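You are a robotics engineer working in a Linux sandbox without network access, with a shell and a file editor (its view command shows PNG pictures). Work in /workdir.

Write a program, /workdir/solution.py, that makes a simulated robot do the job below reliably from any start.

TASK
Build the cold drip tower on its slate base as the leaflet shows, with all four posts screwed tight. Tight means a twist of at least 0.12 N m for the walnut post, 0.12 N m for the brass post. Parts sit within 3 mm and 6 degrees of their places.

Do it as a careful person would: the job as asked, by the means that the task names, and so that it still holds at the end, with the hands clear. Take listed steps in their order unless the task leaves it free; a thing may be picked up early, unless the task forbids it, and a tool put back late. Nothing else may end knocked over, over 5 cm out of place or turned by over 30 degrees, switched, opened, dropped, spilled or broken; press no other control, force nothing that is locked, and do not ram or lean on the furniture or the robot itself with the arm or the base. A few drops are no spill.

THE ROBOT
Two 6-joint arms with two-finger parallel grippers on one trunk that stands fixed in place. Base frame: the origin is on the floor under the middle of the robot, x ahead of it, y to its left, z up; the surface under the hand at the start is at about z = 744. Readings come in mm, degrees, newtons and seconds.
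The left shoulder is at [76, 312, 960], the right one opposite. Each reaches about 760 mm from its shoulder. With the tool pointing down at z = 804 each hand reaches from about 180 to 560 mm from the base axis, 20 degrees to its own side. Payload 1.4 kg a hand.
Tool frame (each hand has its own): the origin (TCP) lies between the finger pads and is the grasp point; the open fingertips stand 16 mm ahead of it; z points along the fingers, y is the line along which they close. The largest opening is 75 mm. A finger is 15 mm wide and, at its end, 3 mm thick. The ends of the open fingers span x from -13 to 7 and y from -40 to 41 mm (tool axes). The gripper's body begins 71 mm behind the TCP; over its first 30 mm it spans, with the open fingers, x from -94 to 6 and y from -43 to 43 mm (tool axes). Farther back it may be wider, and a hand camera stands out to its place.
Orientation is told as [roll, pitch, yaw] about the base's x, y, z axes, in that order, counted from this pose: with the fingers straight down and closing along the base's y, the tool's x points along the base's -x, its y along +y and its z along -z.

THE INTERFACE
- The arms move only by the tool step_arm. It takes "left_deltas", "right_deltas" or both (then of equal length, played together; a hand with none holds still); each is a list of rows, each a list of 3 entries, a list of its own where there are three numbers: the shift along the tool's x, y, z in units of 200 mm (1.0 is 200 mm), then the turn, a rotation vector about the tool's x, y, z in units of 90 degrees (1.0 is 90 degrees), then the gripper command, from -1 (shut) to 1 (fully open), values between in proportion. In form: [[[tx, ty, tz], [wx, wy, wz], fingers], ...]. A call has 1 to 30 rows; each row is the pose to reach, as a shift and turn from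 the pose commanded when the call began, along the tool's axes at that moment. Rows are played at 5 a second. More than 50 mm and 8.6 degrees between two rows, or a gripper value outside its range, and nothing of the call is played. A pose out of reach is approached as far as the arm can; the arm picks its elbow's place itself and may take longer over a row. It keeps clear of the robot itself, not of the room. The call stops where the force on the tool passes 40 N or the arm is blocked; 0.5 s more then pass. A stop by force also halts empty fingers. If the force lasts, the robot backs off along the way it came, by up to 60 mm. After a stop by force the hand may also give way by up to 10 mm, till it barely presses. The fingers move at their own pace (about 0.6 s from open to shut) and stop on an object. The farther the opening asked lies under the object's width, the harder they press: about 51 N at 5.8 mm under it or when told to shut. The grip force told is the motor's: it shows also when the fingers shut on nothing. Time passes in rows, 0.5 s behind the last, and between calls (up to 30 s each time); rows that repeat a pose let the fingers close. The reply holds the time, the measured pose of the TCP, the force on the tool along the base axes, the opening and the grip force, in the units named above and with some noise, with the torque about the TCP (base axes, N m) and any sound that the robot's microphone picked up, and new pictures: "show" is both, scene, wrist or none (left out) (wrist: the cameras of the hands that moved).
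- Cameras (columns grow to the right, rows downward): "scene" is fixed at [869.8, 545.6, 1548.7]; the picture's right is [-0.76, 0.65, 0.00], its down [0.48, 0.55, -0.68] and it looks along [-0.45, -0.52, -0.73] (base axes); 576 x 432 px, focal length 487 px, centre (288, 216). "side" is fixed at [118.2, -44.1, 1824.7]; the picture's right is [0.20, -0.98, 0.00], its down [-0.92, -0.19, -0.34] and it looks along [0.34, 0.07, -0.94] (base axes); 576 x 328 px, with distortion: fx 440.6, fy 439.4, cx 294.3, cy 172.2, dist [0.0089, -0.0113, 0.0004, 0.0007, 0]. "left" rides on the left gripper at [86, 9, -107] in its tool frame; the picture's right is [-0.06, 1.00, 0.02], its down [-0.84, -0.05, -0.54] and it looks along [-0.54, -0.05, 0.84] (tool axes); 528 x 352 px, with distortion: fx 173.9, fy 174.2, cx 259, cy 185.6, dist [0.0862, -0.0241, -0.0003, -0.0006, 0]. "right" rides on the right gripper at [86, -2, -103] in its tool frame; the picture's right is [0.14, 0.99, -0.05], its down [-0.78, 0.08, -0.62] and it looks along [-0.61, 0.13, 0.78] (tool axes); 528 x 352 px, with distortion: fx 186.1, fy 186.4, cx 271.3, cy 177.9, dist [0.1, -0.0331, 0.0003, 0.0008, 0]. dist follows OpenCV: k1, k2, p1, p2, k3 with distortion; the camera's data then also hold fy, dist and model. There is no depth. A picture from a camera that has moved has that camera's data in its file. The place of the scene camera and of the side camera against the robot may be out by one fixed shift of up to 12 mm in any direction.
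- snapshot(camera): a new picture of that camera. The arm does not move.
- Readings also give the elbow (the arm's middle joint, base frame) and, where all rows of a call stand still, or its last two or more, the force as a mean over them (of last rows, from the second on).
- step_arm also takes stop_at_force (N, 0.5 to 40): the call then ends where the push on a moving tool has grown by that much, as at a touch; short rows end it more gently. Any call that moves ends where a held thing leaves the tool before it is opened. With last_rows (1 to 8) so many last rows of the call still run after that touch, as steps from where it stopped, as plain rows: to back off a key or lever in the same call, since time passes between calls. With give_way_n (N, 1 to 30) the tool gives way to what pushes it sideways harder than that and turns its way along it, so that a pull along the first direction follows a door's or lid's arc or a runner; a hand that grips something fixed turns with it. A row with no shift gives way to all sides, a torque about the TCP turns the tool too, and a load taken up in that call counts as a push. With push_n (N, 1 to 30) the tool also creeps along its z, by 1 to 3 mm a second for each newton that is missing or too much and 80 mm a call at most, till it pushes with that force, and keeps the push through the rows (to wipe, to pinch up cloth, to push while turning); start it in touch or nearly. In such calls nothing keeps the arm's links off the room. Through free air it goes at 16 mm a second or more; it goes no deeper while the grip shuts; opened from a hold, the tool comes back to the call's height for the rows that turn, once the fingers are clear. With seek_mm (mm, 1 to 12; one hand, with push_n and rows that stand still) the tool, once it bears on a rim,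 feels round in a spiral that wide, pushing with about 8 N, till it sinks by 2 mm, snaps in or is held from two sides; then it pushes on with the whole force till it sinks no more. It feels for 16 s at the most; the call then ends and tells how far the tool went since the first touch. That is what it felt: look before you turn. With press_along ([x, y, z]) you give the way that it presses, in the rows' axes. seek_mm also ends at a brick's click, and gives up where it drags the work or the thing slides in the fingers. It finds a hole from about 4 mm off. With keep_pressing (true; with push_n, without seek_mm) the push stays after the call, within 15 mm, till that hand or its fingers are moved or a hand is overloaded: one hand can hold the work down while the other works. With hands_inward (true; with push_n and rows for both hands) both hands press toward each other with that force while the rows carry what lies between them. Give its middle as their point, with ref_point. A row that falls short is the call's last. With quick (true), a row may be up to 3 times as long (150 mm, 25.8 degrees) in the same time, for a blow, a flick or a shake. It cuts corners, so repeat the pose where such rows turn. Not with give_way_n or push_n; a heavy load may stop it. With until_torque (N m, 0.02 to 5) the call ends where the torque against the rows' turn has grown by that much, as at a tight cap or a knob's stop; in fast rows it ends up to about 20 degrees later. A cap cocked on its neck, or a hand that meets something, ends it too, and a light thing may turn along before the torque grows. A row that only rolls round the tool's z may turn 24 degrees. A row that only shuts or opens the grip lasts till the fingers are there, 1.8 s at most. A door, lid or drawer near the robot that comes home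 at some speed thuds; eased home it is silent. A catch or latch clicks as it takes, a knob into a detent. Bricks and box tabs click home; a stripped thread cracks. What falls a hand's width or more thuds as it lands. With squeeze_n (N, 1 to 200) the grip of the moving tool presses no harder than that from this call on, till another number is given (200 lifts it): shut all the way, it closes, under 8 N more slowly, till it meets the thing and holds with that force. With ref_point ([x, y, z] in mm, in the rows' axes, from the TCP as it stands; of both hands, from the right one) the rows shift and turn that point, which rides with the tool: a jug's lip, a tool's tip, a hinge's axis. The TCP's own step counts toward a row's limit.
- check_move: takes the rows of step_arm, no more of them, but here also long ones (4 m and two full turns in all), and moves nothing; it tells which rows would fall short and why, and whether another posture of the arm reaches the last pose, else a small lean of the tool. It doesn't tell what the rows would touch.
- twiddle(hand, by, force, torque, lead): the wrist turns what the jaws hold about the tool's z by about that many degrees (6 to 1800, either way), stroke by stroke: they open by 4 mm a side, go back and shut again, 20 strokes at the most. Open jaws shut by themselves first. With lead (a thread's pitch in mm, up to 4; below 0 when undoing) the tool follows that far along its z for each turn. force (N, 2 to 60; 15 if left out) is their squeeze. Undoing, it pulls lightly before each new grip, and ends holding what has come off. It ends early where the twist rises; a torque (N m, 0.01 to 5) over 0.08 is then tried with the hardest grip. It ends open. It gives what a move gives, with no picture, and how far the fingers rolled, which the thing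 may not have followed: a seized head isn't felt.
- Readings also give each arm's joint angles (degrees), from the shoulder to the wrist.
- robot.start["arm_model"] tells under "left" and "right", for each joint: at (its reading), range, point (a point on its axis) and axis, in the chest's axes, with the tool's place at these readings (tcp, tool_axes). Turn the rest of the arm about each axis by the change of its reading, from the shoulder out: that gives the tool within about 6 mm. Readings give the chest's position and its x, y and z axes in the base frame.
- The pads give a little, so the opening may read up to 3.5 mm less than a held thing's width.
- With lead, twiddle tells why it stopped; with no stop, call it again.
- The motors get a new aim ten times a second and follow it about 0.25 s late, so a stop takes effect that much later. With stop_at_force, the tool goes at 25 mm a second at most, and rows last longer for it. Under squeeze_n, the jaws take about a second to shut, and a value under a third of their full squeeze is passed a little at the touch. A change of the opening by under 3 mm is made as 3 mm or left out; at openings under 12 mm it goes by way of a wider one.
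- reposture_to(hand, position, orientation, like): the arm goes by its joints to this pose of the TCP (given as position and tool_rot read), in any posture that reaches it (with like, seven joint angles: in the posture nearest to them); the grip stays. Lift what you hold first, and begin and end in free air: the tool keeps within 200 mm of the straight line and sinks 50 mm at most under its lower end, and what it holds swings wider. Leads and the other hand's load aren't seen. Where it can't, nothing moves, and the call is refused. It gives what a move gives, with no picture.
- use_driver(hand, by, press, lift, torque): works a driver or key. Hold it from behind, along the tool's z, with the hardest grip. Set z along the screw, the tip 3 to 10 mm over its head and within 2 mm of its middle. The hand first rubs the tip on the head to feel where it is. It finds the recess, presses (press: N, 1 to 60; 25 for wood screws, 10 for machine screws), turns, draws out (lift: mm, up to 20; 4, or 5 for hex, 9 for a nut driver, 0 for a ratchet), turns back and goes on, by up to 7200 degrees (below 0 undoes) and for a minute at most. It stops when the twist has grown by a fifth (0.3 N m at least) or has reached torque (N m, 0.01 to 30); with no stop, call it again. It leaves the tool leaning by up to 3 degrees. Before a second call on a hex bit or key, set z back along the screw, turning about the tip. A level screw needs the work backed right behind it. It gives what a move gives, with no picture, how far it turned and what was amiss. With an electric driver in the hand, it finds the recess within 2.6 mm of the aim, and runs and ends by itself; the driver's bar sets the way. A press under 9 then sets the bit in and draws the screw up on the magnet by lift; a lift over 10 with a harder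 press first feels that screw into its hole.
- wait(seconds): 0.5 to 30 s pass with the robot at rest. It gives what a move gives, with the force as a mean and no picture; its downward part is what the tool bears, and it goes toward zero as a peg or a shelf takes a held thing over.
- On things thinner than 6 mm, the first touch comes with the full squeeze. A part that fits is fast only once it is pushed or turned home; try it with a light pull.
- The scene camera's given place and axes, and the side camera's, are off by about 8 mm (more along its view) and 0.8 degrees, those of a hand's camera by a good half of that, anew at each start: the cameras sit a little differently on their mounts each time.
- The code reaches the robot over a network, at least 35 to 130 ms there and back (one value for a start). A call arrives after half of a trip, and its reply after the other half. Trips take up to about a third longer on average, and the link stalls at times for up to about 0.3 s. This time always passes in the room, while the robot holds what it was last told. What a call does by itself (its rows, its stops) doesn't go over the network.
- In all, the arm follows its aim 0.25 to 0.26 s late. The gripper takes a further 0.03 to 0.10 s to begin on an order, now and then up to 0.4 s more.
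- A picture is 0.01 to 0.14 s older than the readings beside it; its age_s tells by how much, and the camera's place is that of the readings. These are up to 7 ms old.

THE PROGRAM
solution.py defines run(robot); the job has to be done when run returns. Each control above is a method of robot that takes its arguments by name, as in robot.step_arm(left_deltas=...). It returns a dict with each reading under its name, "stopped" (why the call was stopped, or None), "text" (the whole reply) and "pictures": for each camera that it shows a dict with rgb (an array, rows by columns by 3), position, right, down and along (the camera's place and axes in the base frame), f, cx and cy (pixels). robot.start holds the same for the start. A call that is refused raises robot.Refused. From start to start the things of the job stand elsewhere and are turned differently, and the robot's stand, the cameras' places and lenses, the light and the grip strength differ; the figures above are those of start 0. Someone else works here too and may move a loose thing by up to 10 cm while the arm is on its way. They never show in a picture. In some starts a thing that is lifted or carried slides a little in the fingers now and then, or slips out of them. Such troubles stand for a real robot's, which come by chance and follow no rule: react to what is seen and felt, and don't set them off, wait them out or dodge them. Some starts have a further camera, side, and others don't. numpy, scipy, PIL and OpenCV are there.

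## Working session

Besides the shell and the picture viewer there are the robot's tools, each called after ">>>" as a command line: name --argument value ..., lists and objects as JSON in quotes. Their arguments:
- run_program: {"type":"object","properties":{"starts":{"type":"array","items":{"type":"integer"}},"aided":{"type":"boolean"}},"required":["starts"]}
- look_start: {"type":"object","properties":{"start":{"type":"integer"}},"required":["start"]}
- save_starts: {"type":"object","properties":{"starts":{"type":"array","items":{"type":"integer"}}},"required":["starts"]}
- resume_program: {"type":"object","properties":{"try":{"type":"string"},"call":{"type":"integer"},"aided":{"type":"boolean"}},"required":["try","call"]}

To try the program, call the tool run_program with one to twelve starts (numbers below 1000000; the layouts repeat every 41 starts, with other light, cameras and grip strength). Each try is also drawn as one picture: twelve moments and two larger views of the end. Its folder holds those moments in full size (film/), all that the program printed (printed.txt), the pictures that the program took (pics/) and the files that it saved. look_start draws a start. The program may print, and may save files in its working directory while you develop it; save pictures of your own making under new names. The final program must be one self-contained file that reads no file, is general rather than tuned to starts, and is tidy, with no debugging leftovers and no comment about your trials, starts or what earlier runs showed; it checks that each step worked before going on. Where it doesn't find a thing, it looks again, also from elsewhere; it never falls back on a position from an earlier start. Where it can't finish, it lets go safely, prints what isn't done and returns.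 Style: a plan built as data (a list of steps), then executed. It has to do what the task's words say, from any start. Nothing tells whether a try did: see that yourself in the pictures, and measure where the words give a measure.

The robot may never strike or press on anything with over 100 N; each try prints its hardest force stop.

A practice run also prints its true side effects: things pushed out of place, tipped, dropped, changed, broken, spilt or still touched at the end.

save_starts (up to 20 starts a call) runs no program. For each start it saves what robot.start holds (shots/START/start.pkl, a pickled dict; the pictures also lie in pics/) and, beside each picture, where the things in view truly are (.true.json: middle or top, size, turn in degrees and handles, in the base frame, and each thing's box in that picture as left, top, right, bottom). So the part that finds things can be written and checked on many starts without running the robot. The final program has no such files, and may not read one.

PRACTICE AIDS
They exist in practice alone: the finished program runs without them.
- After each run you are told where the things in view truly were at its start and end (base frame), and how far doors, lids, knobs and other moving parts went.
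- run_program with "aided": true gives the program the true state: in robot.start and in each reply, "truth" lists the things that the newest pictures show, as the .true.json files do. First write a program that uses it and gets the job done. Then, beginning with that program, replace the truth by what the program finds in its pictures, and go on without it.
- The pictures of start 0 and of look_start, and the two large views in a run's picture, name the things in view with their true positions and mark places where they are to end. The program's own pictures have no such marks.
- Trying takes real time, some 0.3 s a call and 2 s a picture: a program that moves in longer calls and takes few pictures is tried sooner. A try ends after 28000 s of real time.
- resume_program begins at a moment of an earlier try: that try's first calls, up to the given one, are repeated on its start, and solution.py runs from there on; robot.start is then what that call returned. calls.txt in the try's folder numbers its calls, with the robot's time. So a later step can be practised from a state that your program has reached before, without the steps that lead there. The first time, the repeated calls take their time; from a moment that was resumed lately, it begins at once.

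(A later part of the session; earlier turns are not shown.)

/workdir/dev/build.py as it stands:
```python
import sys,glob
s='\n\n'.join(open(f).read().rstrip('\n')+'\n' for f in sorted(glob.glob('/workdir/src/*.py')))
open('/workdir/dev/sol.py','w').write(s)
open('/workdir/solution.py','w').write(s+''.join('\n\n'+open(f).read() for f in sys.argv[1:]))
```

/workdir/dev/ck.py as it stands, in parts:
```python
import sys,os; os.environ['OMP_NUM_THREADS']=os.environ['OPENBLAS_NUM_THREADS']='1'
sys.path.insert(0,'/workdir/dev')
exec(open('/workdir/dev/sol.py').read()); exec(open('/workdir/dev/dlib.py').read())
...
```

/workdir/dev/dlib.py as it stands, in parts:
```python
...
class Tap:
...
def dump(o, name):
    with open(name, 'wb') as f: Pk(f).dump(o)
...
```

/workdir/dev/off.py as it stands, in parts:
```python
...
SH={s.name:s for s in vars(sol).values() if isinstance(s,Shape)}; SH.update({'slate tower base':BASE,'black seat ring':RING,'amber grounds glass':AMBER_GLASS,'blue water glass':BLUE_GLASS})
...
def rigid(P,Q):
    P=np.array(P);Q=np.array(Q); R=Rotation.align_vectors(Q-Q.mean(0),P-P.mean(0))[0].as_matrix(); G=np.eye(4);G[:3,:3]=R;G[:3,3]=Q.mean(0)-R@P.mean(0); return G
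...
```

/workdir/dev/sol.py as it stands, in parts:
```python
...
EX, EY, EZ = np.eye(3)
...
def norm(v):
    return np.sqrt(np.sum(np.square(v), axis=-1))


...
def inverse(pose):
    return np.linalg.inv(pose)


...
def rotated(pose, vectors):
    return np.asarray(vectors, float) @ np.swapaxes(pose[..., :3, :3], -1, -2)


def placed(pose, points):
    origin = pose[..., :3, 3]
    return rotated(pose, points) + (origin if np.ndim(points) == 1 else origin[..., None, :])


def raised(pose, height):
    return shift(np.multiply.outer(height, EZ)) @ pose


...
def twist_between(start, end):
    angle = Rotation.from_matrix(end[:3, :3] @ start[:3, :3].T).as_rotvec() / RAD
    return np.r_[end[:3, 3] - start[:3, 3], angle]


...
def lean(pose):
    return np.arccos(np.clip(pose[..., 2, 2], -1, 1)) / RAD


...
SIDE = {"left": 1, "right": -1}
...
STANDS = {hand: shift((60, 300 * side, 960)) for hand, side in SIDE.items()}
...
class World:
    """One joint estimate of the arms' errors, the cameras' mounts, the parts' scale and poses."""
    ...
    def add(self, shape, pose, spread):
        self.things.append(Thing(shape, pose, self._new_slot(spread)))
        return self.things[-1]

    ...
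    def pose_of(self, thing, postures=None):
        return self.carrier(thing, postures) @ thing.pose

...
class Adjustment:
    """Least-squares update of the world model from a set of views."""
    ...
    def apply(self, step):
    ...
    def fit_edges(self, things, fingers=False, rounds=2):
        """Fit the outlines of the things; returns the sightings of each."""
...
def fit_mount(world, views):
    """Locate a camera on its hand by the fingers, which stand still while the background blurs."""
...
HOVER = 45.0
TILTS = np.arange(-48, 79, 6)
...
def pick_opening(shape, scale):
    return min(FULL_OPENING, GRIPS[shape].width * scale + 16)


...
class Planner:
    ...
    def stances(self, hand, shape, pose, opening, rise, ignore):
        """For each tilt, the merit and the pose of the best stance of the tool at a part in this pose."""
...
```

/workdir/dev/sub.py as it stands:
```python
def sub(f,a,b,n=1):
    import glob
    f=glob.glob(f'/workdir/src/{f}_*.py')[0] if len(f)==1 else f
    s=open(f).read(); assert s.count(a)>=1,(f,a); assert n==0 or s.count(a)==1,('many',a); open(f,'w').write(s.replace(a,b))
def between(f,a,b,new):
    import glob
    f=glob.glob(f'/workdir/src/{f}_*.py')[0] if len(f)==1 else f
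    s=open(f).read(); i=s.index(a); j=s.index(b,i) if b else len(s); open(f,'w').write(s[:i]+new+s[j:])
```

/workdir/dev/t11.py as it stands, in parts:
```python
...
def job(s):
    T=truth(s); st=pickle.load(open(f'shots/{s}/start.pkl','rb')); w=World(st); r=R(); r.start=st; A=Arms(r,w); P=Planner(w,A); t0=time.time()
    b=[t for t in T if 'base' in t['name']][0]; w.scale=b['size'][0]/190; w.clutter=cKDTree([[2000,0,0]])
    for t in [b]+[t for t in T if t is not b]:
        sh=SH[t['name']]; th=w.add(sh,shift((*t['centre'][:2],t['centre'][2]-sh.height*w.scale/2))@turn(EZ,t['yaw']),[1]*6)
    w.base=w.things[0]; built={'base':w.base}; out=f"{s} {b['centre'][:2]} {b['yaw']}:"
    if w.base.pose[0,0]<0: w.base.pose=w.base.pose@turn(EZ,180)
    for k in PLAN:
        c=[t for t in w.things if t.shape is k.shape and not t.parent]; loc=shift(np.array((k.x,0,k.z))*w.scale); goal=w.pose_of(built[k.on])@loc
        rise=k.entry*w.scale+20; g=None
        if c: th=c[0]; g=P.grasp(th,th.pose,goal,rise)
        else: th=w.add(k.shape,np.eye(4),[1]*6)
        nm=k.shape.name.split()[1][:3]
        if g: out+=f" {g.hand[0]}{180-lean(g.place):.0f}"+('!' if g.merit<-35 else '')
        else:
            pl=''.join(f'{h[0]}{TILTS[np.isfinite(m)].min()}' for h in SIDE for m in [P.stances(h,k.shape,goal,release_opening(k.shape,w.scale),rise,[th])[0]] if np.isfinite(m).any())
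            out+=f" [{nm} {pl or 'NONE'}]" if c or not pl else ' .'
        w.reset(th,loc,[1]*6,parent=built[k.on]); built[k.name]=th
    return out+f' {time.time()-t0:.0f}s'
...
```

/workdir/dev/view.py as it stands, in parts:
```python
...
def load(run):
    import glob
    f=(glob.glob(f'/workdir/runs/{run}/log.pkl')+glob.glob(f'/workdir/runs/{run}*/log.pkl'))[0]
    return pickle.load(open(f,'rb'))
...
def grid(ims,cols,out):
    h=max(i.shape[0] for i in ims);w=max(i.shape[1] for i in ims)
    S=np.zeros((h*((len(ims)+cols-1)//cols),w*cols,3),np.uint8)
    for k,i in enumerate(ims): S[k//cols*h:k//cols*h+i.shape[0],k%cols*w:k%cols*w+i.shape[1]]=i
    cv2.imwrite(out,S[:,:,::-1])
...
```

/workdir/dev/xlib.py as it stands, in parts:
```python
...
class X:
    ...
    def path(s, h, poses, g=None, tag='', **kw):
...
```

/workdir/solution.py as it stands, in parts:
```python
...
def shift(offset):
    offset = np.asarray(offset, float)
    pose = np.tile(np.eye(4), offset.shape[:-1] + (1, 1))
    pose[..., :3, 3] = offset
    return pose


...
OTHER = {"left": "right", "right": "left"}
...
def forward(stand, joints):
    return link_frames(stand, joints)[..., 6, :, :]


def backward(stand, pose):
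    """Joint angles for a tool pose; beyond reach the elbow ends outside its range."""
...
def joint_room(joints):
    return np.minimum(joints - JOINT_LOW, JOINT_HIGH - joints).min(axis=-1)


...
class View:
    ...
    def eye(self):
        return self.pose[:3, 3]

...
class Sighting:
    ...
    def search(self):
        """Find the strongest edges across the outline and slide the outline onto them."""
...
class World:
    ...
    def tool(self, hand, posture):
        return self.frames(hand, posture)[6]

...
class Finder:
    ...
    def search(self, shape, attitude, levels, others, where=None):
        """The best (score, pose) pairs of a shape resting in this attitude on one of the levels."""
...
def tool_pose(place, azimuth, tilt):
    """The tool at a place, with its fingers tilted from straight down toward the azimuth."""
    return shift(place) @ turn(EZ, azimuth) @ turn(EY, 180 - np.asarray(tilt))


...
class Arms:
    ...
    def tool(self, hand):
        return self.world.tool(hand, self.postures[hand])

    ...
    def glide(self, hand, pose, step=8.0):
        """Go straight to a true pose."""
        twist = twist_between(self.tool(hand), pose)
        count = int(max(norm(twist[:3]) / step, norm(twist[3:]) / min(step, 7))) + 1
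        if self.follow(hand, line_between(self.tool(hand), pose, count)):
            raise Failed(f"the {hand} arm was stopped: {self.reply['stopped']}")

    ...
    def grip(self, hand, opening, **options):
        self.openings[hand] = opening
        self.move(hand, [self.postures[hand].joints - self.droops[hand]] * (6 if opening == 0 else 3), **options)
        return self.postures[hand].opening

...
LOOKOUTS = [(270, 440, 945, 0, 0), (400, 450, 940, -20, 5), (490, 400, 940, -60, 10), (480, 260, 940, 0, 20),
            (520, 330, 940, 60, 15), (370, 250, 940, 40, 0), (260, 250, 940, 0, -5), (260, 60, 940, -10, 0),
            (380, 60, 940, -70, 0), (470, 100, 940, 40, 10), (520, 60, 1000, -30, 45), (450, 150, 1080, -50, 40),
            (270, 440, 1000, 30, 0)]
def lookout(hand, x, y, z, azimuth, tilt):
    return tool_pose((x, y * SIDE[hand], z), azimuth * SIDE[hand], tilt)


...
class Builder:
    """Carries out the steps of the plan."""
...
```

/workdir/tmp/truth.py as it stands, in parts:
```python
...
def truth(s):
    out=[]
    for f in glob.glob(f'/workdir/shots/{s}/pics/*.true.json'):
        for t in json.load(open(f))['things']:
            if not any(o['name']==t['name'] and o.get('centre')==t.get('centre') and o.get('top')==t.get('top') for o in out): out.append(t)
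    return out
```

```bash
cd /workdir && cut -c1-260 runs/014*/say.txt
```

```text
[112 186s] resumed /workdir/runs/011_start81/c0112.pkl
[112 186s] left 0 [  24 -198]
[117 198s] stroke 0 [-0.57 -0.16  3.36 -0.06 -0.07] 0.799 base [450.06  40.29] 170.606 [ 1.18 -1.01  4.08 -0.41 -0.19  0.07]
[118 200s] grip 20.2 [-0.2  -0.19  3.91 -0.33  0.18  0.03] [-0.01, 0.04, -0.01]
[119 204s] turn -54 None [-1.15  0.82  4.42 -0.1   0.19  0.95] [-0.28  1.14 -0.99 -0.07  0.78  1.38] [0.03, 0.02, 0.12] [-6.8, 5.4, 0.3]
[120 207s] turn -126 None [0.28 1.2  4.48 0.22 0.   0.99] [-0.39 -0.94  1.39 -1.94  0.47  1.52] [-0.15, -0.02, 0.07] [5.3, -4.9, 4.7]
[121 210s] turn -198 None [ 1.06  1.36  4.06 -0.07 -0.22  1.23] [ 0.14 -0.75  1.07 -1.45 -0.72  1.74] [-0.19, -0.07, 0.08] [3.4, -2.8, 2.4]
[123 212s]   end -197.45 [-0.65 -0.26  2.94  0.    0.12] 0.819 base [450.93  41.23] 170.629 0.909 [([446.0, 39.0, 762.0], 171.0), ([370.0, 51.0, 828.0], -2.0)]
[126 219s] stroke 1 [-0.67 -0.18  2.34 -0.1  -0.03] 0.871 base [450.08  40.23] 170.573 [ 1.79  1.43 -3.64  0.24  0.47 -0.34]
[127 222s] grip 20.2 [ 0.61  1.93 -4.03  0.39  0.79  0.02] [-0.05, -0.15, 0.06]
[128 225s] turn -54 None [ 0.48  0.8  -2.74  0.46 -0.05  0.84] [-0.25  0.28 -1.19  0.84  0.12  1.43] [-0.09, -0.07, 0.08] [-8.6, 5.7, 0.5]
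[129 228s] turn -126 None [ 0.71 -1.16 -2.92  0.26  0.09  0.68] [-0.23 -1.85  1.22 -0.96  0.5   1.4 ] [-0.06, -0.13, 0.15] [5.6, -5.5, 0.0]
[130 232s] turn -198 None [-1.02 -0.21 -3.23  0.2   0.25  1.13] [ 0.38 -1.63  0.73 -0.77 -0.6   1.95] [-0.27, -0.31, 0.12] [3.6, -3.7, 0.0]
[132 233s]   end -197.186 [-0.71 -0.17  1.59 -0.06  0.19] 0.857 base [450.68  40.98] 170.686 0.921 [([446.0, 39.0, 762.0], 171.0), ([370.0, 51.0, 827.0], 138.0)]
[135 240s] stroke 2 [-0.75 -0.06  1.18 -0.03  0.03] 0.791 base [450.02  40.2 ] 170.603 [ 1.63  2.08 -3.48  0.22  0.23 -0.34]
[136 243s] grip 20.1 [ 0.84  2.6  -4.37  0.39  0.46  0.04] [-0.03, -0.11, 0.07]
[137 246s] turn -54 None [ 0.88  0.99 -2.84  0.16 -0.01  0.94] [-0.35  0.35 -1.37  1.11 -0.94  1.33] [0.22, 0.05, 0.1] [-7.3, 5.4, -3.7]
[138 249s] turn -126 None [ 0.55 -2.02 -3.12 -0.04 -0.15  0.51] [-0.18 -1.55  0.75 -0.41  0.56  1.31] [0.07, 0.01, 0.1] [7.3, -6.1, 0.4]
[139 252s] turn -198 None [-1.44 -0.86 -3.6   0.03  0.36  0.73] [ 0.4  -1.56  0.6  -0.67 -0.4   1.54] [-0.14, -0.35, 0.1] [2.7, -4.1, -0.7]
[141 254s]   end -197.781 [-0.77 -0.07  0.44  0.01  0.19] 0.818 base [450.77  40.77] 170.638 0.935 [([446.0, 39.0, 762.0], 171.0), ([370.0, 51.0, 826.0], -82.0)]
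[144 262s] stroke 3 [-0.7   0.02  0.05 -0.17  0.06] 0.852 base [450.1   40.26] 170.553 [ 2.05  1.55 -2.66  0.18  0.32 -0.35]
[145 263s] grip 19.9 [ 0.74  1.34 -2.87  0.32  0.59  0.04] [0.0, 0.07, 0.03]
[146 267s] turn -54 None [-0.35  0.66 -1.88  0.2  -0.05  0.74] [-0.27  0.62 -1.5   1.01  0.31  1.32] [0.09, 0.16, 0.08] [-7.1, 3.7, -0.1]
[147 270s] turn -126 None [ 0.51 -1.23 -2.37  0.22  0.03  0.85] [-0.23 -1.72  1.17 -1.    0.48  1.56] [-0.12, -0.14, 0.1] [5.3, -4.5, 1.0]
[148 273s] turn -198 None [-0.5  -0.44 -2.55  0.11 -0.02  0.73] [ 0.41 -1.39  0.53 -0.56  0.54  1.54] [-0.21, -0.03, 0.12] [3.3, -4.6, 0.5]
[150 274s]   end -197.83 [-0.7  -0.12 -0.34 -0.13  0.19] 0.868 base [450.82  40.76] 170.65 0.925 [([446.0, 39.0, 762.0], 171.0), ([370.0, 51.0, 825.0], 56.0)]
[153 282s] stroke 4 [-0.56 -0.04 -0.73 -0.23  0.07] 0.857 base [450.29  40.26] 170.54 [ 1.33  0.98 -3.37  0.22  0.29 -0.66]
[154 284s] grip 20.2 [ 0.24  1.05 -4.11  0.35  0.5  -0.29] [0.03, -0.04, 0.07]
[155 287s] turn -54 None [-0.25  0.94 -2.91  0.19 -0.05  0.99] [-0.32  0.6  -1.72  1.26 -0.31  1.51] [0.16, 0.09, 0.07] [-7.8, 3.2, -0.1]
[156 290s] turn -126 None [ 0.35 -1.58 -3.38  0.13  0.08  0.76] [-0.22 -1.77  1.04 -0.81  0.58  1.48] [-0.12, -0.23, 0.09] [4.5, -5.4, -0.1]
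[157 294s] turn -198 None [-0.57 -0.46 -3.89  0.19  0.25  1.27] [ 0.39 -1.78  0.85 -0.77  0.67  2.04] [-0.29, -0.29, 0.16] [2.2, -4.5, -0.5]
[159 295s]   end -197.621 [-0.55 -0.08 -1.36 -0.22  0.18] 0.877 base [450.81  40.61] 170.641 0.938 [([446.0, 39.0, 762.0], 170.0), ([370.0, 51.0, 824.0], -166.0)]
[162 303s] stroke 5 [-0.64 -0.06 -2.07 -0.15  0.13] 0.846 base [450.23  40.19] 170.545 [ 1.22  0.48 -3.07  0.24 -0.04 -0.53]
[163 305s] grip 20.2 [ 0.63  1.02 -3.62  0.36  0.25  0.16] [0.03, -0.09, 0.06]
[164 310s] turn -54 None [ 0.46  0.96 -1.32 -0.2   0.19  1.77] [-0.57  0.64 -1.49  1.02 -0.53  1.96] [0.16, 0.11, 0.25] [-5.5, 5.6, -0.2]
[165 315s] turn -126 None [ 0.47 -1.45 -1.4  -0.04 -0.23  1.76] [-0.29 -1.4   0.92 -0.71  0.49  2.4 ] [-0.08, -0.06, 0.28] [5.6, -5.1, -0.4]
[166 319s] turn -198 None [ 0.33  0.6  -1.84 -0.08  0.04  2.46] [ 0.24 -1.48  0.88 -0.76  0.71  3.03] [-0.07, -0.08, 0.37] [3.9, -4.9, 0.1]
[168 320s]   end -196.728 [-0.64 -0.23 -1.8  -0.2   0.32] 0.825 base [450.76  40.71] 170.641 0.938 [([446.0, 39.0, 762.0], 170.0), ([370.0, 51.0, 824.0], 172.0)]
[171 328s] stroke 6 [-0.69 -0.24 -2.37 -0.15  0.26] 0.821 base [450.26  40.19] 170.548 [ 2.    1.41 -3.17  0.33  0.01 -0.66]
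[172 330s] grip 20.2 [ 1.25  2.45 -3.05  0.47  0.33  0.01] [0.03, -0.08, 0.14]
[173 333s] turn -54 stopped in row 5 (left hand): the torque grew by the amount asked; the commanded pose is now the measured one [ 0.72  1.5  -2.56  0.22  0.49 55.38] [0. 0. 0. 0. 0. 0.] [-0.11, -0.16, -0.25] [2.1, -0.6, 0.0]
[173 333s] time: 332.6
left_position: [368.8, 55.2, 857.9]
left_tool_rot: [1.3, 4.2, 50.2]
left_ft_force: [2.1, -0.6, 0.0]
left_torque: [-0.11, -0.16, -0.25]
left_gripper_width: 20.2
left_finger_force: 34.8
left_joint angles: [30.4, 34.0, 0.0, 89.3, 58.7, 86.1, 80.5]
left_elbow: [204.9, 215.0, 1179.1]
right_po
[175 337s] resync [ 0.06 -0.13  0.8  -0.46  0.18 -2.45]
[176 340s] resync [ 0.04  0.01 -0.52  0.34 -0.01 -0.02]
[177 340s]   end 3.323 [-0.75 -0.12 -1.58 -0.06  0.19] 0.822 base [449.78  40.19] 170.561 0.962 [([446.0, 39.0, 762.0], 170.0), ([370.0, 51.0, 824.0], 172.0)]
[179 342s] stroke 7 [-0.74 -0.1  -2.07 -0.12  0.17] 0.81 base [449.97  40.16] 170.59 [ 2.24  1.52 -0.48  0.15  0.18 -0.28]
[180 344s] grip 20.2 [ 0.64  1.64 -1.08  0.39  0.58  0.13] [-0.03, -0.04, 0.09]
[181 348s] turn -54 stopped in row 9 (left hand): the torque grew by the amount asked; the commanded pose is now the measured one [ 0.98  0.61  0.63  0.06  0.04 32.78] [0. 0. 0. 0. 0. 0.] [-0.15, -0.07, -0.28] [4.9, -0.7, 1.6]
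[181 348s] time: 347.5
left_position: [369.1, 55.1, 861.4]
left_tool_rot: [-0.5, 4.0, 27.5]
left_ft_force: [4.9, -0.7, 1.6]
left_torque: [-0.15, -0.07, -0.28]
left_gripper_width: 20.2
left_finger_force: 34.9
left_joint angles: [31.4, 37.2, 0.0, 83.3, 61.2, 86.3, 58.8]
left_elbow: [213.1, 207.0, 1169.8]
right_p
[183 352s] resync [-0.04 -0.15  0.92 -0.4   0.07 -2.78]
[184 355s] resync [ 0.14 -0.04  0.08 -0.13 -0.15 -0.16]
[185 355s]   end -18.597 [-0.66 -0.01 -1.56 -0.12  0.11] 0.717 base [449.99  40.56] 170.715 0.954 [([446.0, 39.0, 762.0], 170.0), ([370.0, 51.0, 824.0], 172.0)]
[187 357s] stroke 8 [-0.68  0.01 -2.15 -0.15  0.1 ] 0.817 base [449.97  40.14] 170.593 [ 2.53  0.83 -0.7   0.05  0.09  0.1 ]
[188 360s] grip 20.2 [ 1.26  2.12 -0.98  0.25  0.56  0.63] [-0.05, -0.19, 0.06]
[189 362s] turn -54 stopped in row 4 (left hand): the torque grew by the amount asked; the commanded pose is now the measured one [ 1.38  2.43 -0.45  0.21 -0.32 59.74] [0. 0. 0. 0. 0. 0.] [-0.07, 0.02, -0.16] [1.0, -2.0, -0.3]
[189 362s] time: 361.8
left_position: [369.1, 56.0, 860.2]
left_tool_rot: [1.4, 3.4, 54.5]
left_ft_force: [1.0, -2.0, -0.3]
left_torque: [-0.07, 0.02, -0.16]
left_gripper_width: 20.1
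left_finger_force: 34.1
left_joint angles: [30.5, 32.8, 0.0, 90.4, 58.4, 86.7, 85.0]
left_elbow: [200.0, 217.1, 1182.0]
right_po
[191 366s] resync [ 0.04  0.08  0.08  0.02  0.08 -1.04]
[192 369s] resync [ 0.05 -0.16  0.17 -0.14  0.08 -0.2 ]
[193 369s]   end 6.38 [-0.66  0.03 -1.75 -0.1   0.12] 0.824 base [449.59  40.19] 170.66 0.969 [([446.0, 39.0, 762.0], 170.0), ([370.0, 51.0, 824.0], 172.0)]
```

```bash
cd /workdir && cat > dev/t13.py <<'EOF'
from off import *
import glob
from multiprocessing import Pool
def job(d):
    w0,V,*_=pickle.load(open(f'tmp/k{d}.pkl','rb')); L=load(d); T=L[0]['o']['truth']
    w=World(L[0]['o']); w.scale=w0.scale
    for h in SIDE: fit_mount(w,[v for v in V if v.hand==h])
    for t in w0.things: w.add(SH[t.shape.name],t.pose,[20,20,20,.05,.05,2])
    A=Adjustment(w,V); st=np.zeros(len(A.gone))
    for h in SIDE:
        st[w.error_slots[h]]=w0.errors[h]; st[w.stand_slots[h]]=twist_between(w.stands[h],w0.stands[h])
    A.information=A.prior*1e4; A.apply(st); r=[]
    for k in range(4): S=A.fit_edges(list(w.things),False,2); r.append(100*(w.scale*190/T[0]['size'][0]-1))
    return f"{d[9:]} {np.array(r)} sd {w.covariance[0,0]**.5:.2f} dy {w0.stands['left'][1,3]-w0.stands['right'][1,3]-600:.1f} {w.stands['left'][1,3]-w.stands['right'][1,3]-600:.1f}",[np.r_[twist_between(STANDS[h],w0.stands[h]),w0.errors[h],rotated(inverse(w0.mounts[h]),twist_between(World(L[0]['o']).mounts[h],w0.mounts[h]).reshape(2,3)).ravel()] for h in SIDE]
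if __name__=='__main__':
    R=[]
    for o,r in Pool(2).imap(job,[d[5:] for d in sorted(glob.glob('runs/010_*')+glob.glob('runs/009*'))]): print(o); R.append(r)
    R=np.array(R)
    for k in (0,1): print(R[:,k].mean(0).reshape(-1,6),'\n',R[:,k].std(0).reshape(-1,6))
EOF
python3 dev/t13.py
```

```text
82 [-0.59 -0.59 -0.6  -0.6 ] sd 0.06 dy 2.7 3.9
41 [-1.41 -1.38 -1.39 -1.39] sd 0.16 dy 2.2 2.8
43 [-1.7  -1.69 -1.66 -1.65] sd 0.15 dy 2.1 -0.7
47 [-1.54 -1.46 -1.48 -1.47] sd 0.16 dy -1.1 -2.8
49 [-0.94 -0.92 -0.92 -0.92] sd 0.15 dy -5.9 -5.0
52 [-1.28 -1.31 -1.32 -1.32] sd 0.15 dy 1.2 -1.0
56 [-1.57 -1.56 -1.57 -1.57] sd 0.13 dy -4.0 -4.8
58 [-0.4  -0.39 -0.39 -0.4 ] sd 0.15 dy 2.8 4.2
69 [-1.32 -1.24 -1.29 -1.31] sd 0.15 dy -5.2 -5.8
72 [-0.8  -0.81 -0.81 -0.81] sd 0.13 dy -0.4 -1.9
74 [-1.21 -1.19 -1.18 -1.16] sd 0.15 dy -2.7 -3.2
76 [-0.94 -0.94 -0.95 -0.95] sd 0.16 dy 0.2 -1.2
81 [-0.99 -0.99 -1.   -0.99] sd 0.14 dy -4.9 -4.7
[[-2.59 -0.31 -1.68  0.05 -0.85  0.  ]
 [-0.15 -0.07  0.06 -0.84  0.58 -0.84]
 [ 0.    0.05  0.04  0.33  0.06 -0.  ]
 [ 0.    0.01  0.    0.05  0.14 -0.  ]
 [-0.17 -0.02 -0.01 -0.04 -0.1  -0.06]
 [-1.57  1.84 -1.25 -0.14 -0.05 -0.07]] 
 [[8.04 2.03 3.26 0.15 0.29 0.  ]
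 [0.44 0.55 0.35 2.05 1.34 2.76]
 [0.   0.02 0.03 0.13 0.1  0.  ]
 [0.   0.05 0.   0.03 0.07 0.  ]
 [0.08 0.02 0.02 0.03 0.02 0.05]
 [3.06 3.17 6.47 0.28 0.18 0.18]]
[[ 3.65  0.7  -1.38 -0.04 -0.7  -0.  ]
 [ 0.02  0.25 -0.01  0.89 -0.36 -0.02]
 [ 0.    0.04  0.    0.38  0.06  0.  ]
 [ 0.    0.   -0.    0.09  0.13  0.  ]
 [-0.25 -0.04 -0.   -0.02 -0.11 -0.06]
 [-0.4   1.14  1.19  0.05 -0.02  0.01]] 
 [[11.36  2.73  4.76  0.11  0.29  0.  ]
 [ 0.45  0.42  0.65  3.37  1.5   1.58]
 [ 0.    0.02  0.06  0.12  0.07  0.  ]
 [ 0.    0.01  0.01  0.04  0.07  0.  ]
 [ 0.08  0.03  0.02  0.04  0.03  0.03]
 [ 2.72  3.    5.21  0.21  0.38  0.17]]
```

```bash
cd /workdir && df -h . | tail -1; du -sh runs/014* runs/011_start81; ls runs/014*/pics | head -4; ls runs/011_start81/*.jpg | tr '\n' ' ' | sed 's#runs/011_start81/##g'; cat > dev/t13.py <<'EOF'
from off import *
import glob
for f in sorted(glob.glob('tmp/f010*')):
    w,V=pickle.load(open(f,'rb')); T=load(f[5:-4])[0]['o']['truth']; P=[];Q=[]
    for th in w.things:
        c=placed(th.pose,EZ*th.shape.height*w.scale/2)
        for t in T:
            if SH[t['name']].name==th.shape.name and norm(c-t['centre'])<25: P.append(c);Q.append(t['centre'])
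    P=np.array(P);Q=np.array(Q); G=rigid(P,Q); P=placed(G,P); k=np.sqrt(np.sum(P.var(0))/np.sum(Q.var(0)))
    print(f[-6:-4],round(100*(k-1),2),round(100*(w.scale*190/T[0]['size'][0]-1),2),(P-Q).std(0),round(lean(G),2))
EOF
python3 dev/t13.py; cat > dev/mont.py <<'EOF'
import sys,cv2,glob,numpy as np
from view import grid
run=glob.glob(f'/workdir/runs/{sys.argv[1]}*')[0]; sc=float(sys.argv[2]); ims=[]
for a in sys.argv[4:]:
    n,*c=a.split(':'); f=sorted(glob.glob(f'{run}/o{int(n.strip("lr")):04d}{n.lstrip("0123456789")}*'))[0]; im=cv2.imread(f)[:,:,::-1]
    if c: c=[int(x) for x in c[0].split(',')]; im=im[c[1]:c[3],c[0]:c[2]]
    im=cv2.resize(im,None,fx=sc,fy=sc,interpolation=cv2.INTER_AREA); cv2.putText(im,f[-9:-4],(3,14),0,.5,(255,255,0)); ims.append(im)
grid(ims,int(sys.argv[3]),'/workdir/tmp/a.png')
EOF
python3 dev/mont.py 011_start81 .45 2 100l 100r
```

```text
/dev/vda        252G  6.8G   75G   9% /
13M	runs/014_start81
37M	runs/011_start81
137_left.json
137_left.png
139_left.json
139_left.png
o0054l.jpg o0056l.jpg o0060l.jpg o0062l.jpg o0063l.jpg o0065l.jpg o0067l.jpg o0069l.jpg o0071l.jpg o0074l.jpg o0077l.jpg o0080r.jpg o0082r.jpg o0086r.jpg o0088r.jpg o0091l.jpg o0091r.jpg o0094l.jpg o0094r.jpg o0097l.jpg o0097r.jpg o0100l.jpg o0100r.jpg o0103l.jpg o0103r.jpg o0107l.jpg o0107r.jpg o0111l.jpg o0111r.jpg 41 -0.37 -1.62 [0.42 1.15 0.9 ] 0.21
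43 -0.53 -1.5 [0.58 1.54 0.66] 0.04
47 -0.47 -1.51 [0.44 1.44 1.2 ] 0.16
49 0.18 -1.08 [0.64 0.65 0.65] 0.11
52 -0.48 -1.43 [0.47 1.44 0.82] 0.26
56 -0.32 -1.59 [0.67 1.19 0.86] 0.61
58 0.27 -0.55 [0.84 0.83 0.79] 0.23
69 -0.23 -1.11 [0.36 0.79 0.55] 0.18
72 -0.78 -1.43 [0.64 2.25 0.84] 0.12
74 -0.66 -1.79 [0.79 1.98 0.96] 0.1
76 -0.61 -1.45 [0.78 1.61 0.91] 0.32
81 -0.27 -1.43 [0.28 0.88 0.91] 0.04
```

View /workdir/tmp/a.png

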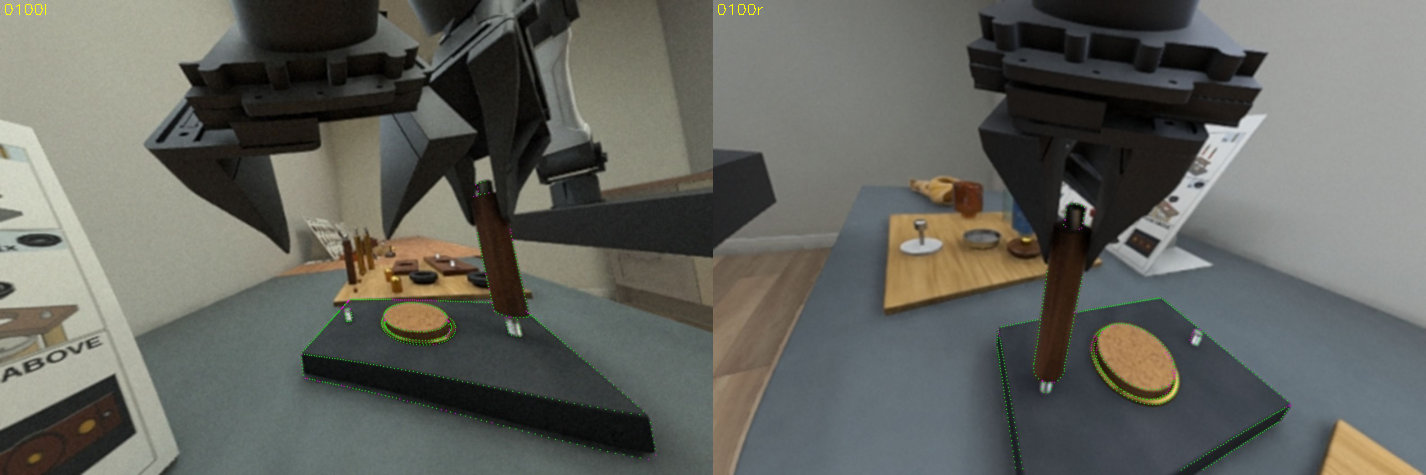

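```bash
cd /workdir && python3 - <<'EOF'
import sys; sys.path.insert(0,'/workdir/dev')
from sub import *
sub('dev/t11.py',"goal=w.pose_of(built[k.on])@loc","goal=raised(w.pose_of(built[k.on])@loc,k.drop)")
sub('dev/t11.py',"rise=k.entry*w.scale+20","rise=k.entry*w.scale+20-k.drop")
sub('dev/t11.py','''        if g: out+=f" {g.hand[0]}{180-lean(g.place):.0f}"+('!' if g.merit<-35 else '')''','''        if g: out+=f" {nm}{g.hand[0]}{180-lean(g.place):.0f}!" if g.merit<-35 else \'\'''')
sub('dev/t11.py',"else ' .'","else ''")
sub('dev/t11.py',"f'{h[0]}{TILTS[np.isfinite(m)].min()}'","f'{h[0]}{TILTS[np.isfinite(m)].min()}'+'p'*np.isfinite(P.stances(h,k.shape,th.pose,pick_opening(k.shape,w.scale),HOVER,[th])[0]).any().item()")
EOF
python3 dev/t11.py
```

```text
0 [502, -83] -179: [rin l60pr-48p] [fin l72pr-48] 2s
1 [348, -16] 95: [dec l0r-6] 3s
2 [391, -4] -78: filr12! 3s
3 [492, -71] 10: [rin l60pr-48] [dec l60pr30] [fin l66pr78p] 2s
4 [404, -29] -169: [coa l-48r-48] [fil l18pr12p] 3s
5 [414, 50] 18: rinl48! 2s
6 [429, -3] -95: coar18! [dec l-48r6] [rin l60pr60] 3s
7 [432, -79] 92: rinl48! [fin l66pr-48] 2s
8 [469, -55] 94: [rin l60pr60p] [fin l66pr-48] 2s
9 [392, -120] 84: coar6! [rin l60pr60p] [fil l30r6p] 3s
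10 [461, -69] -95: [rin l60pr60p] [fin l60pr-48] 2s
11 [376, 96] 92: 2s
12 [394, -76] -15: 3s
13 [402, -115] 160: [noz l54r36p] [fin l72pr-48] 3s
14 [312, 8] -179: coar30! [dec l-42r-12] [rin l60pr60p] 4s
15 [427, 27] -96: [rin l60pr60] 3s
16 [541, 116] 49: [rin l60p] glal24! [dec l72pr54] [noz l48] 2s
17 [436, 47] 175: [dec l6pr18] [dec l24r36] finl42! 2s
18 [342, 70] -96: [coa l-48r-48] [dec l-48r6] rinl48! 3s
19 [472, 28] -29: [fin r-48] 2s
20 [465, 15] -67: [fin l72pr-48] 2s
21 [496, 119] -92: [rin l60pr60] 2s
22 [441, -36] -10: [fin l66pr-42] 2s
23 [418, 79] -106: [rin l60pr-48p] 3s
24 [499, -74] -171: [rin l60pr-48p] [fin l66pr72] 2s
25 [530, -48] -7: nozr54! [fin l78pr72p] 2s
26 [429, -20] 143: 2s
27 [390, -56] -97: [dec l12r-6] [rin l60pr60p] 3s
28 [416, -78] 97: [dec l18r-48] 3s
29 [394, -23] 49: [rin l60pr-48] [dec r18] 3s
30 [349, 53] -172: [dec l-12r6] [rin l60r60] 3s
31 [481, 35] -103: [rin l60pr-48] finl48! 2s
32 [312, 63] -161: coar18! [dec l-42r0] [rin l60pr-48] 4s
33 [470, -40] -169: rinl48! finl48! 2s
34 [535, -10] -99: [rin l60pr60] glal66! sprl54! [dec l78pr54p] [noz NONE] 2s
35 [404, -15] -1: 3s
36 [454, -11] -20: [fin l72pr-48] 2s
37 [449, -154] -4: [rin l60pr-48p] [fin l72pr-48p] 3s
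38 [455, -42] -1: finr48! 2s
39 [487, -22] -100: [rin l60pr60] 2s
40 [446, 39] 170: finl48! 2s
```

```bash
cd /workdir && python3 - <<'EOF'
import sys; sys.path.insert(0,'tmp'); from truth import truth
for s in range(41):
    r=[(t['name'].split()[-1],*map(int,t['centre'][:2]),*([int(t['yaw'])] if 'deck' in t['name'] else [])) for t in truth(s) if t['centre'][0]<(250 if 'deck' in t['name'] else 220)]
    if r: print(s,r)
EOF
cat > dev/x2.py <<'EOF'
def run(robot):
    global TAP
    import re
    TAP=Tap(robot); b=Builder(TAP); A=b.arms; w=b.world
    for h in SIDE: w.stands[h]=STANDS[h]
    out=[]
    try:
        for h in SIDE: A.glide(h,lookout(h,*LOOKOUTS[-1]),30)
        def check(h,poses):
            rows=[[(t[:3]/200).tolist(),(t[3:]/90).tolist(),-1.] for p in poses for t in [twist_between(np.eye(4),inverse(forward(STANDS[h],A.commands[h]))@p)]]
            return TAP.check_move(**{h+'_deltas':rows})['text']
        for h in SIDE:
            o=OTHER[h]; s=SIDE[h]; A.openings[o]=50; A.openings[h]=0
            A.glide(o,lookout(o,400,170,960,0,0),30); A.grip(h,0); T=A.tool(o)
            for x,z in list(product(range(-105,16,10),range(-165,0,10)))+list(product(range(25,126,10),range(-165,-70,10))):
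                l=np.array([tool_pose(placed(T,(x,y*s,z)),-80*s,85)@shift(-16*EZ) for y in np.arange(78,-6,-3.)])
                if joint_room(backward(STANDS[h],l)).min()<0: out.append((h,x,z,999)); continue
                r=check(h,[shift((0,s*100,0))@l[0]]+list(l)); m=re.search(r'\(row (\d+): ([^;]*);',r)
                out.append((h,x,z,(78-3*(int(m[1])-2.5) if 'other arm' in m[2] else 998) if m else -9))
            A.glide(o,lookout(o,*LOOKOUTS[-1]),30)
    except Exception: traceback.print_exc(file=__import__('sys').stdout)
    pickle.dump(out,open('probe.pkl','wb'))
EOF
python3 dev/build.py dev/dlib.py dev/x2.py && python3 - <<'EOF'
from solution import *
T=lookout('right',400,170,960,0,0)
print([round(joint_room(backward(STANDS['left'],tool_pose(placed(T,(x,y,z)),-80,85)@shift(-16*EZ)))) for x in (-105,125) for y in (0,178) for z in (-165,0)])
EOF
```

```text
1 [('deck', 206, 187, -101), ('ring', 219, 352)]
2 [('coaster', 215, -215), ('deck', 233, 120, 46), ('filter', 202, -305)]
4 [('coaster', 204, -193), ('deck', 248, 206, 92), ('filter', 200, -299), ('cover', 203, 366)]
6 [('deck', 221, 137, -86), ('ring', 210, 310)]
7 [('deck', 249, 143, 81), ('ring', 218, 285)]
9 [('coaster', 196, -279), ('filter', 182, -381), ('cover', 204, -458)]
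13 [('filter', 216, -325), ('nozzle', 183, -404)]
14 [('deck', 227, 194, 84), ('cover', 199, -391)]
15 [('ring', 219, 413)]
17 [('deck', 232, 83, -172), ('ring', 207, 414)]
18 [('deck', 194, 366, 82)]
27 [('deck', 230, 9, -96)]
28 [('deck', 222, 78, 97)]
30 [('deck', 205, 273, 92), ('ring', 183, 403)]
32 [('deck', 222, 280, 82), ('ring', 192, 462)]
35 [('deck', 247, 115, -87)]
[43, 44, 24, 24, 65, 33, 41, 13]
```

>>> run_program --starts '[81]' --aided true

```text
start 81: the program ran to its end; ended at 50 s after 670 calls; force stops 0; side effects: none; picture: runs/015_start81/film.png
truly, at the start (base frame, mm): slate tower base middle [446.0, 39.0, 762.0], turned 170.0 degrees; cork coaster middle [312.0, 436.0, 760.0], turned 147.0 degrees; glass server middle [490.0, 420.0, 793.0], turned -129.0 degrees; long deck middle [337.0, -259.0, 768.0], turned 92.0 degrees; short deck middle [428.0, -264.0, 762.0], turned 82.0 degrees; black seat ring middle [320.0, -102.0, 764.0], turned -110.0 degrees; brass finial middle [459.0, -94.0, 769.0], turned -48.0 degrees; black seat ring middle [407.0, -138.0, 764.0], turned -36.0 degrees; brass finial middle [471.0, -162.0, 769.0], turned -87.0 degrees; amber grounds glass middle [402.0, 463.0, 791.0], turned 9.0 degrees; white filter middle [312.0, 323.0, 778.0], turned 59.0 degrees; drip spreader middle [394.0, 318.0, 764.0], turned -100.0 degrees; blue water glass middle [479.0, 338.0, 798.0], turned -78.0 degrees; drip nozzle middle [552.0, 233.0, 797.0], turned 93.0 degrees; walnut cover middle [448.0, 268.0, 770.0], turned 33.0 degrees; walnut post middle [535.0, -121.0, 813.0], turned 180.0 degrees
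truly, at the end (base frame, mm): slate tower base middle [446.0, 39.0, 762.0], turned 170.0 degrees; cork coaster middle [312.0, 436.0, 760.0], turned 147.0 degrees; glass server middle [490.0, 420.0, 793.0], turned -129.0 degrees; long deck middle [337.0, -259.0, 768.0], turned 92.0 degrees; short deck middle [428.0, -264.0, 762.0], turned 82.0 degrees; black seat ring middle [320.0, -102.0, 764.0], turned -110.0 degrees; brass finial middle [459.0, -94.0, 769.0], turned -48.0 degrees; black seat ring middle [407.0, -138.0, 764.0], turned -36.0 degrees; brass finial middle [471.0, -162.0, 769.0], turned -87.0 degrees; amber grounds glass middle [402.0, 463.0, 791.0], turned 9.0 degrees; white filter middle [312.0, 323.0, 778.0], turned 59.0 degrees; drip spreader middle [394.0, 318.0, 764.0], turned -100.0 degrees; blue water glass middle [479.0, 338.0, 798.0], turned -78.0 degrees; drip nozzle middle [552.0, 233.0, 797.0], turned 93.0 degrees; walnut cover middle [448.0, 268.0, 770.0], turned 33.0 degrees; walnut post middle [535.0, -121.0, 813.0], turned 180.0 degrees
```

```bash
cd /workdir && python3 - <<'EOF'
import pickle
O=pickle.load(open('runs/015_start81/probe.pkl','rb')); D={o[:3]:o[3] for o in O}
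for h in ('left','right'):
    print(h,'  ',' '.join(f'{x//10:2d}' for x in range(-105,126,10)))
    for z in range(-165,0,10): print(f'{z:5d}    ',' '.join(('%2d'%min(D[h,x,z],99) if D.get((h,x,z),-9)>-9 else ' .') for x in range(-105,126,10)).rstrip(' .'))
EOF
```

```text
left    -11 -10 -9 -8 -7 -6 -5 -4 -3 -2 -1  0  1  2  3  4  5  6  7  8  9 10 11 12
 -165     55 49 46 43 31 31 34 31 25 10
 -155     55 49 46 40 31 34 34 31 25 10
 -145     52 49 46 37 31 34 31 31 25 10
 -135     46 43 40 34 28 31 31 31 25 13
 -125     34 31 28 22 22 25 25 22 19  1
 -115     25 22 16 13 13 16 16 13  7
 -105     16 10  7  4  7  7  4  1 -1
  -95      7  4  1  . -1 -1
  -85      1
  -75     
  -65     
  -55     
  -45     
  -35     
  -25     
  -15     
   -5     
right    -11 -10 -9 -8 -7 -6 -5 -4 -3 -2 -1  0  1  2  3  4  5  6  7  8  9 10 11 12
 -165     52 49 46 43 31 31 31 28 22  7
 -155     52 49 46 40 31 31 31 28 22  7
 -145     52 49 43 37 28 31 31 28 22 10
 -135     46 43 40 34 28 31 31 28 22 10
 -125     34 31 28 22 19 25 22 22 16 -1
 -115     25 22 19 13 13 16 16 13  7
 -105     16 13 10  4  4  7  4  1 -1
  -95      7  4  1 -1 -1 -1
  -85      1 -1
  -75     
  -65     
  -55     
  -45     
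  -35     
  -25     
  -15     
   -5     
```

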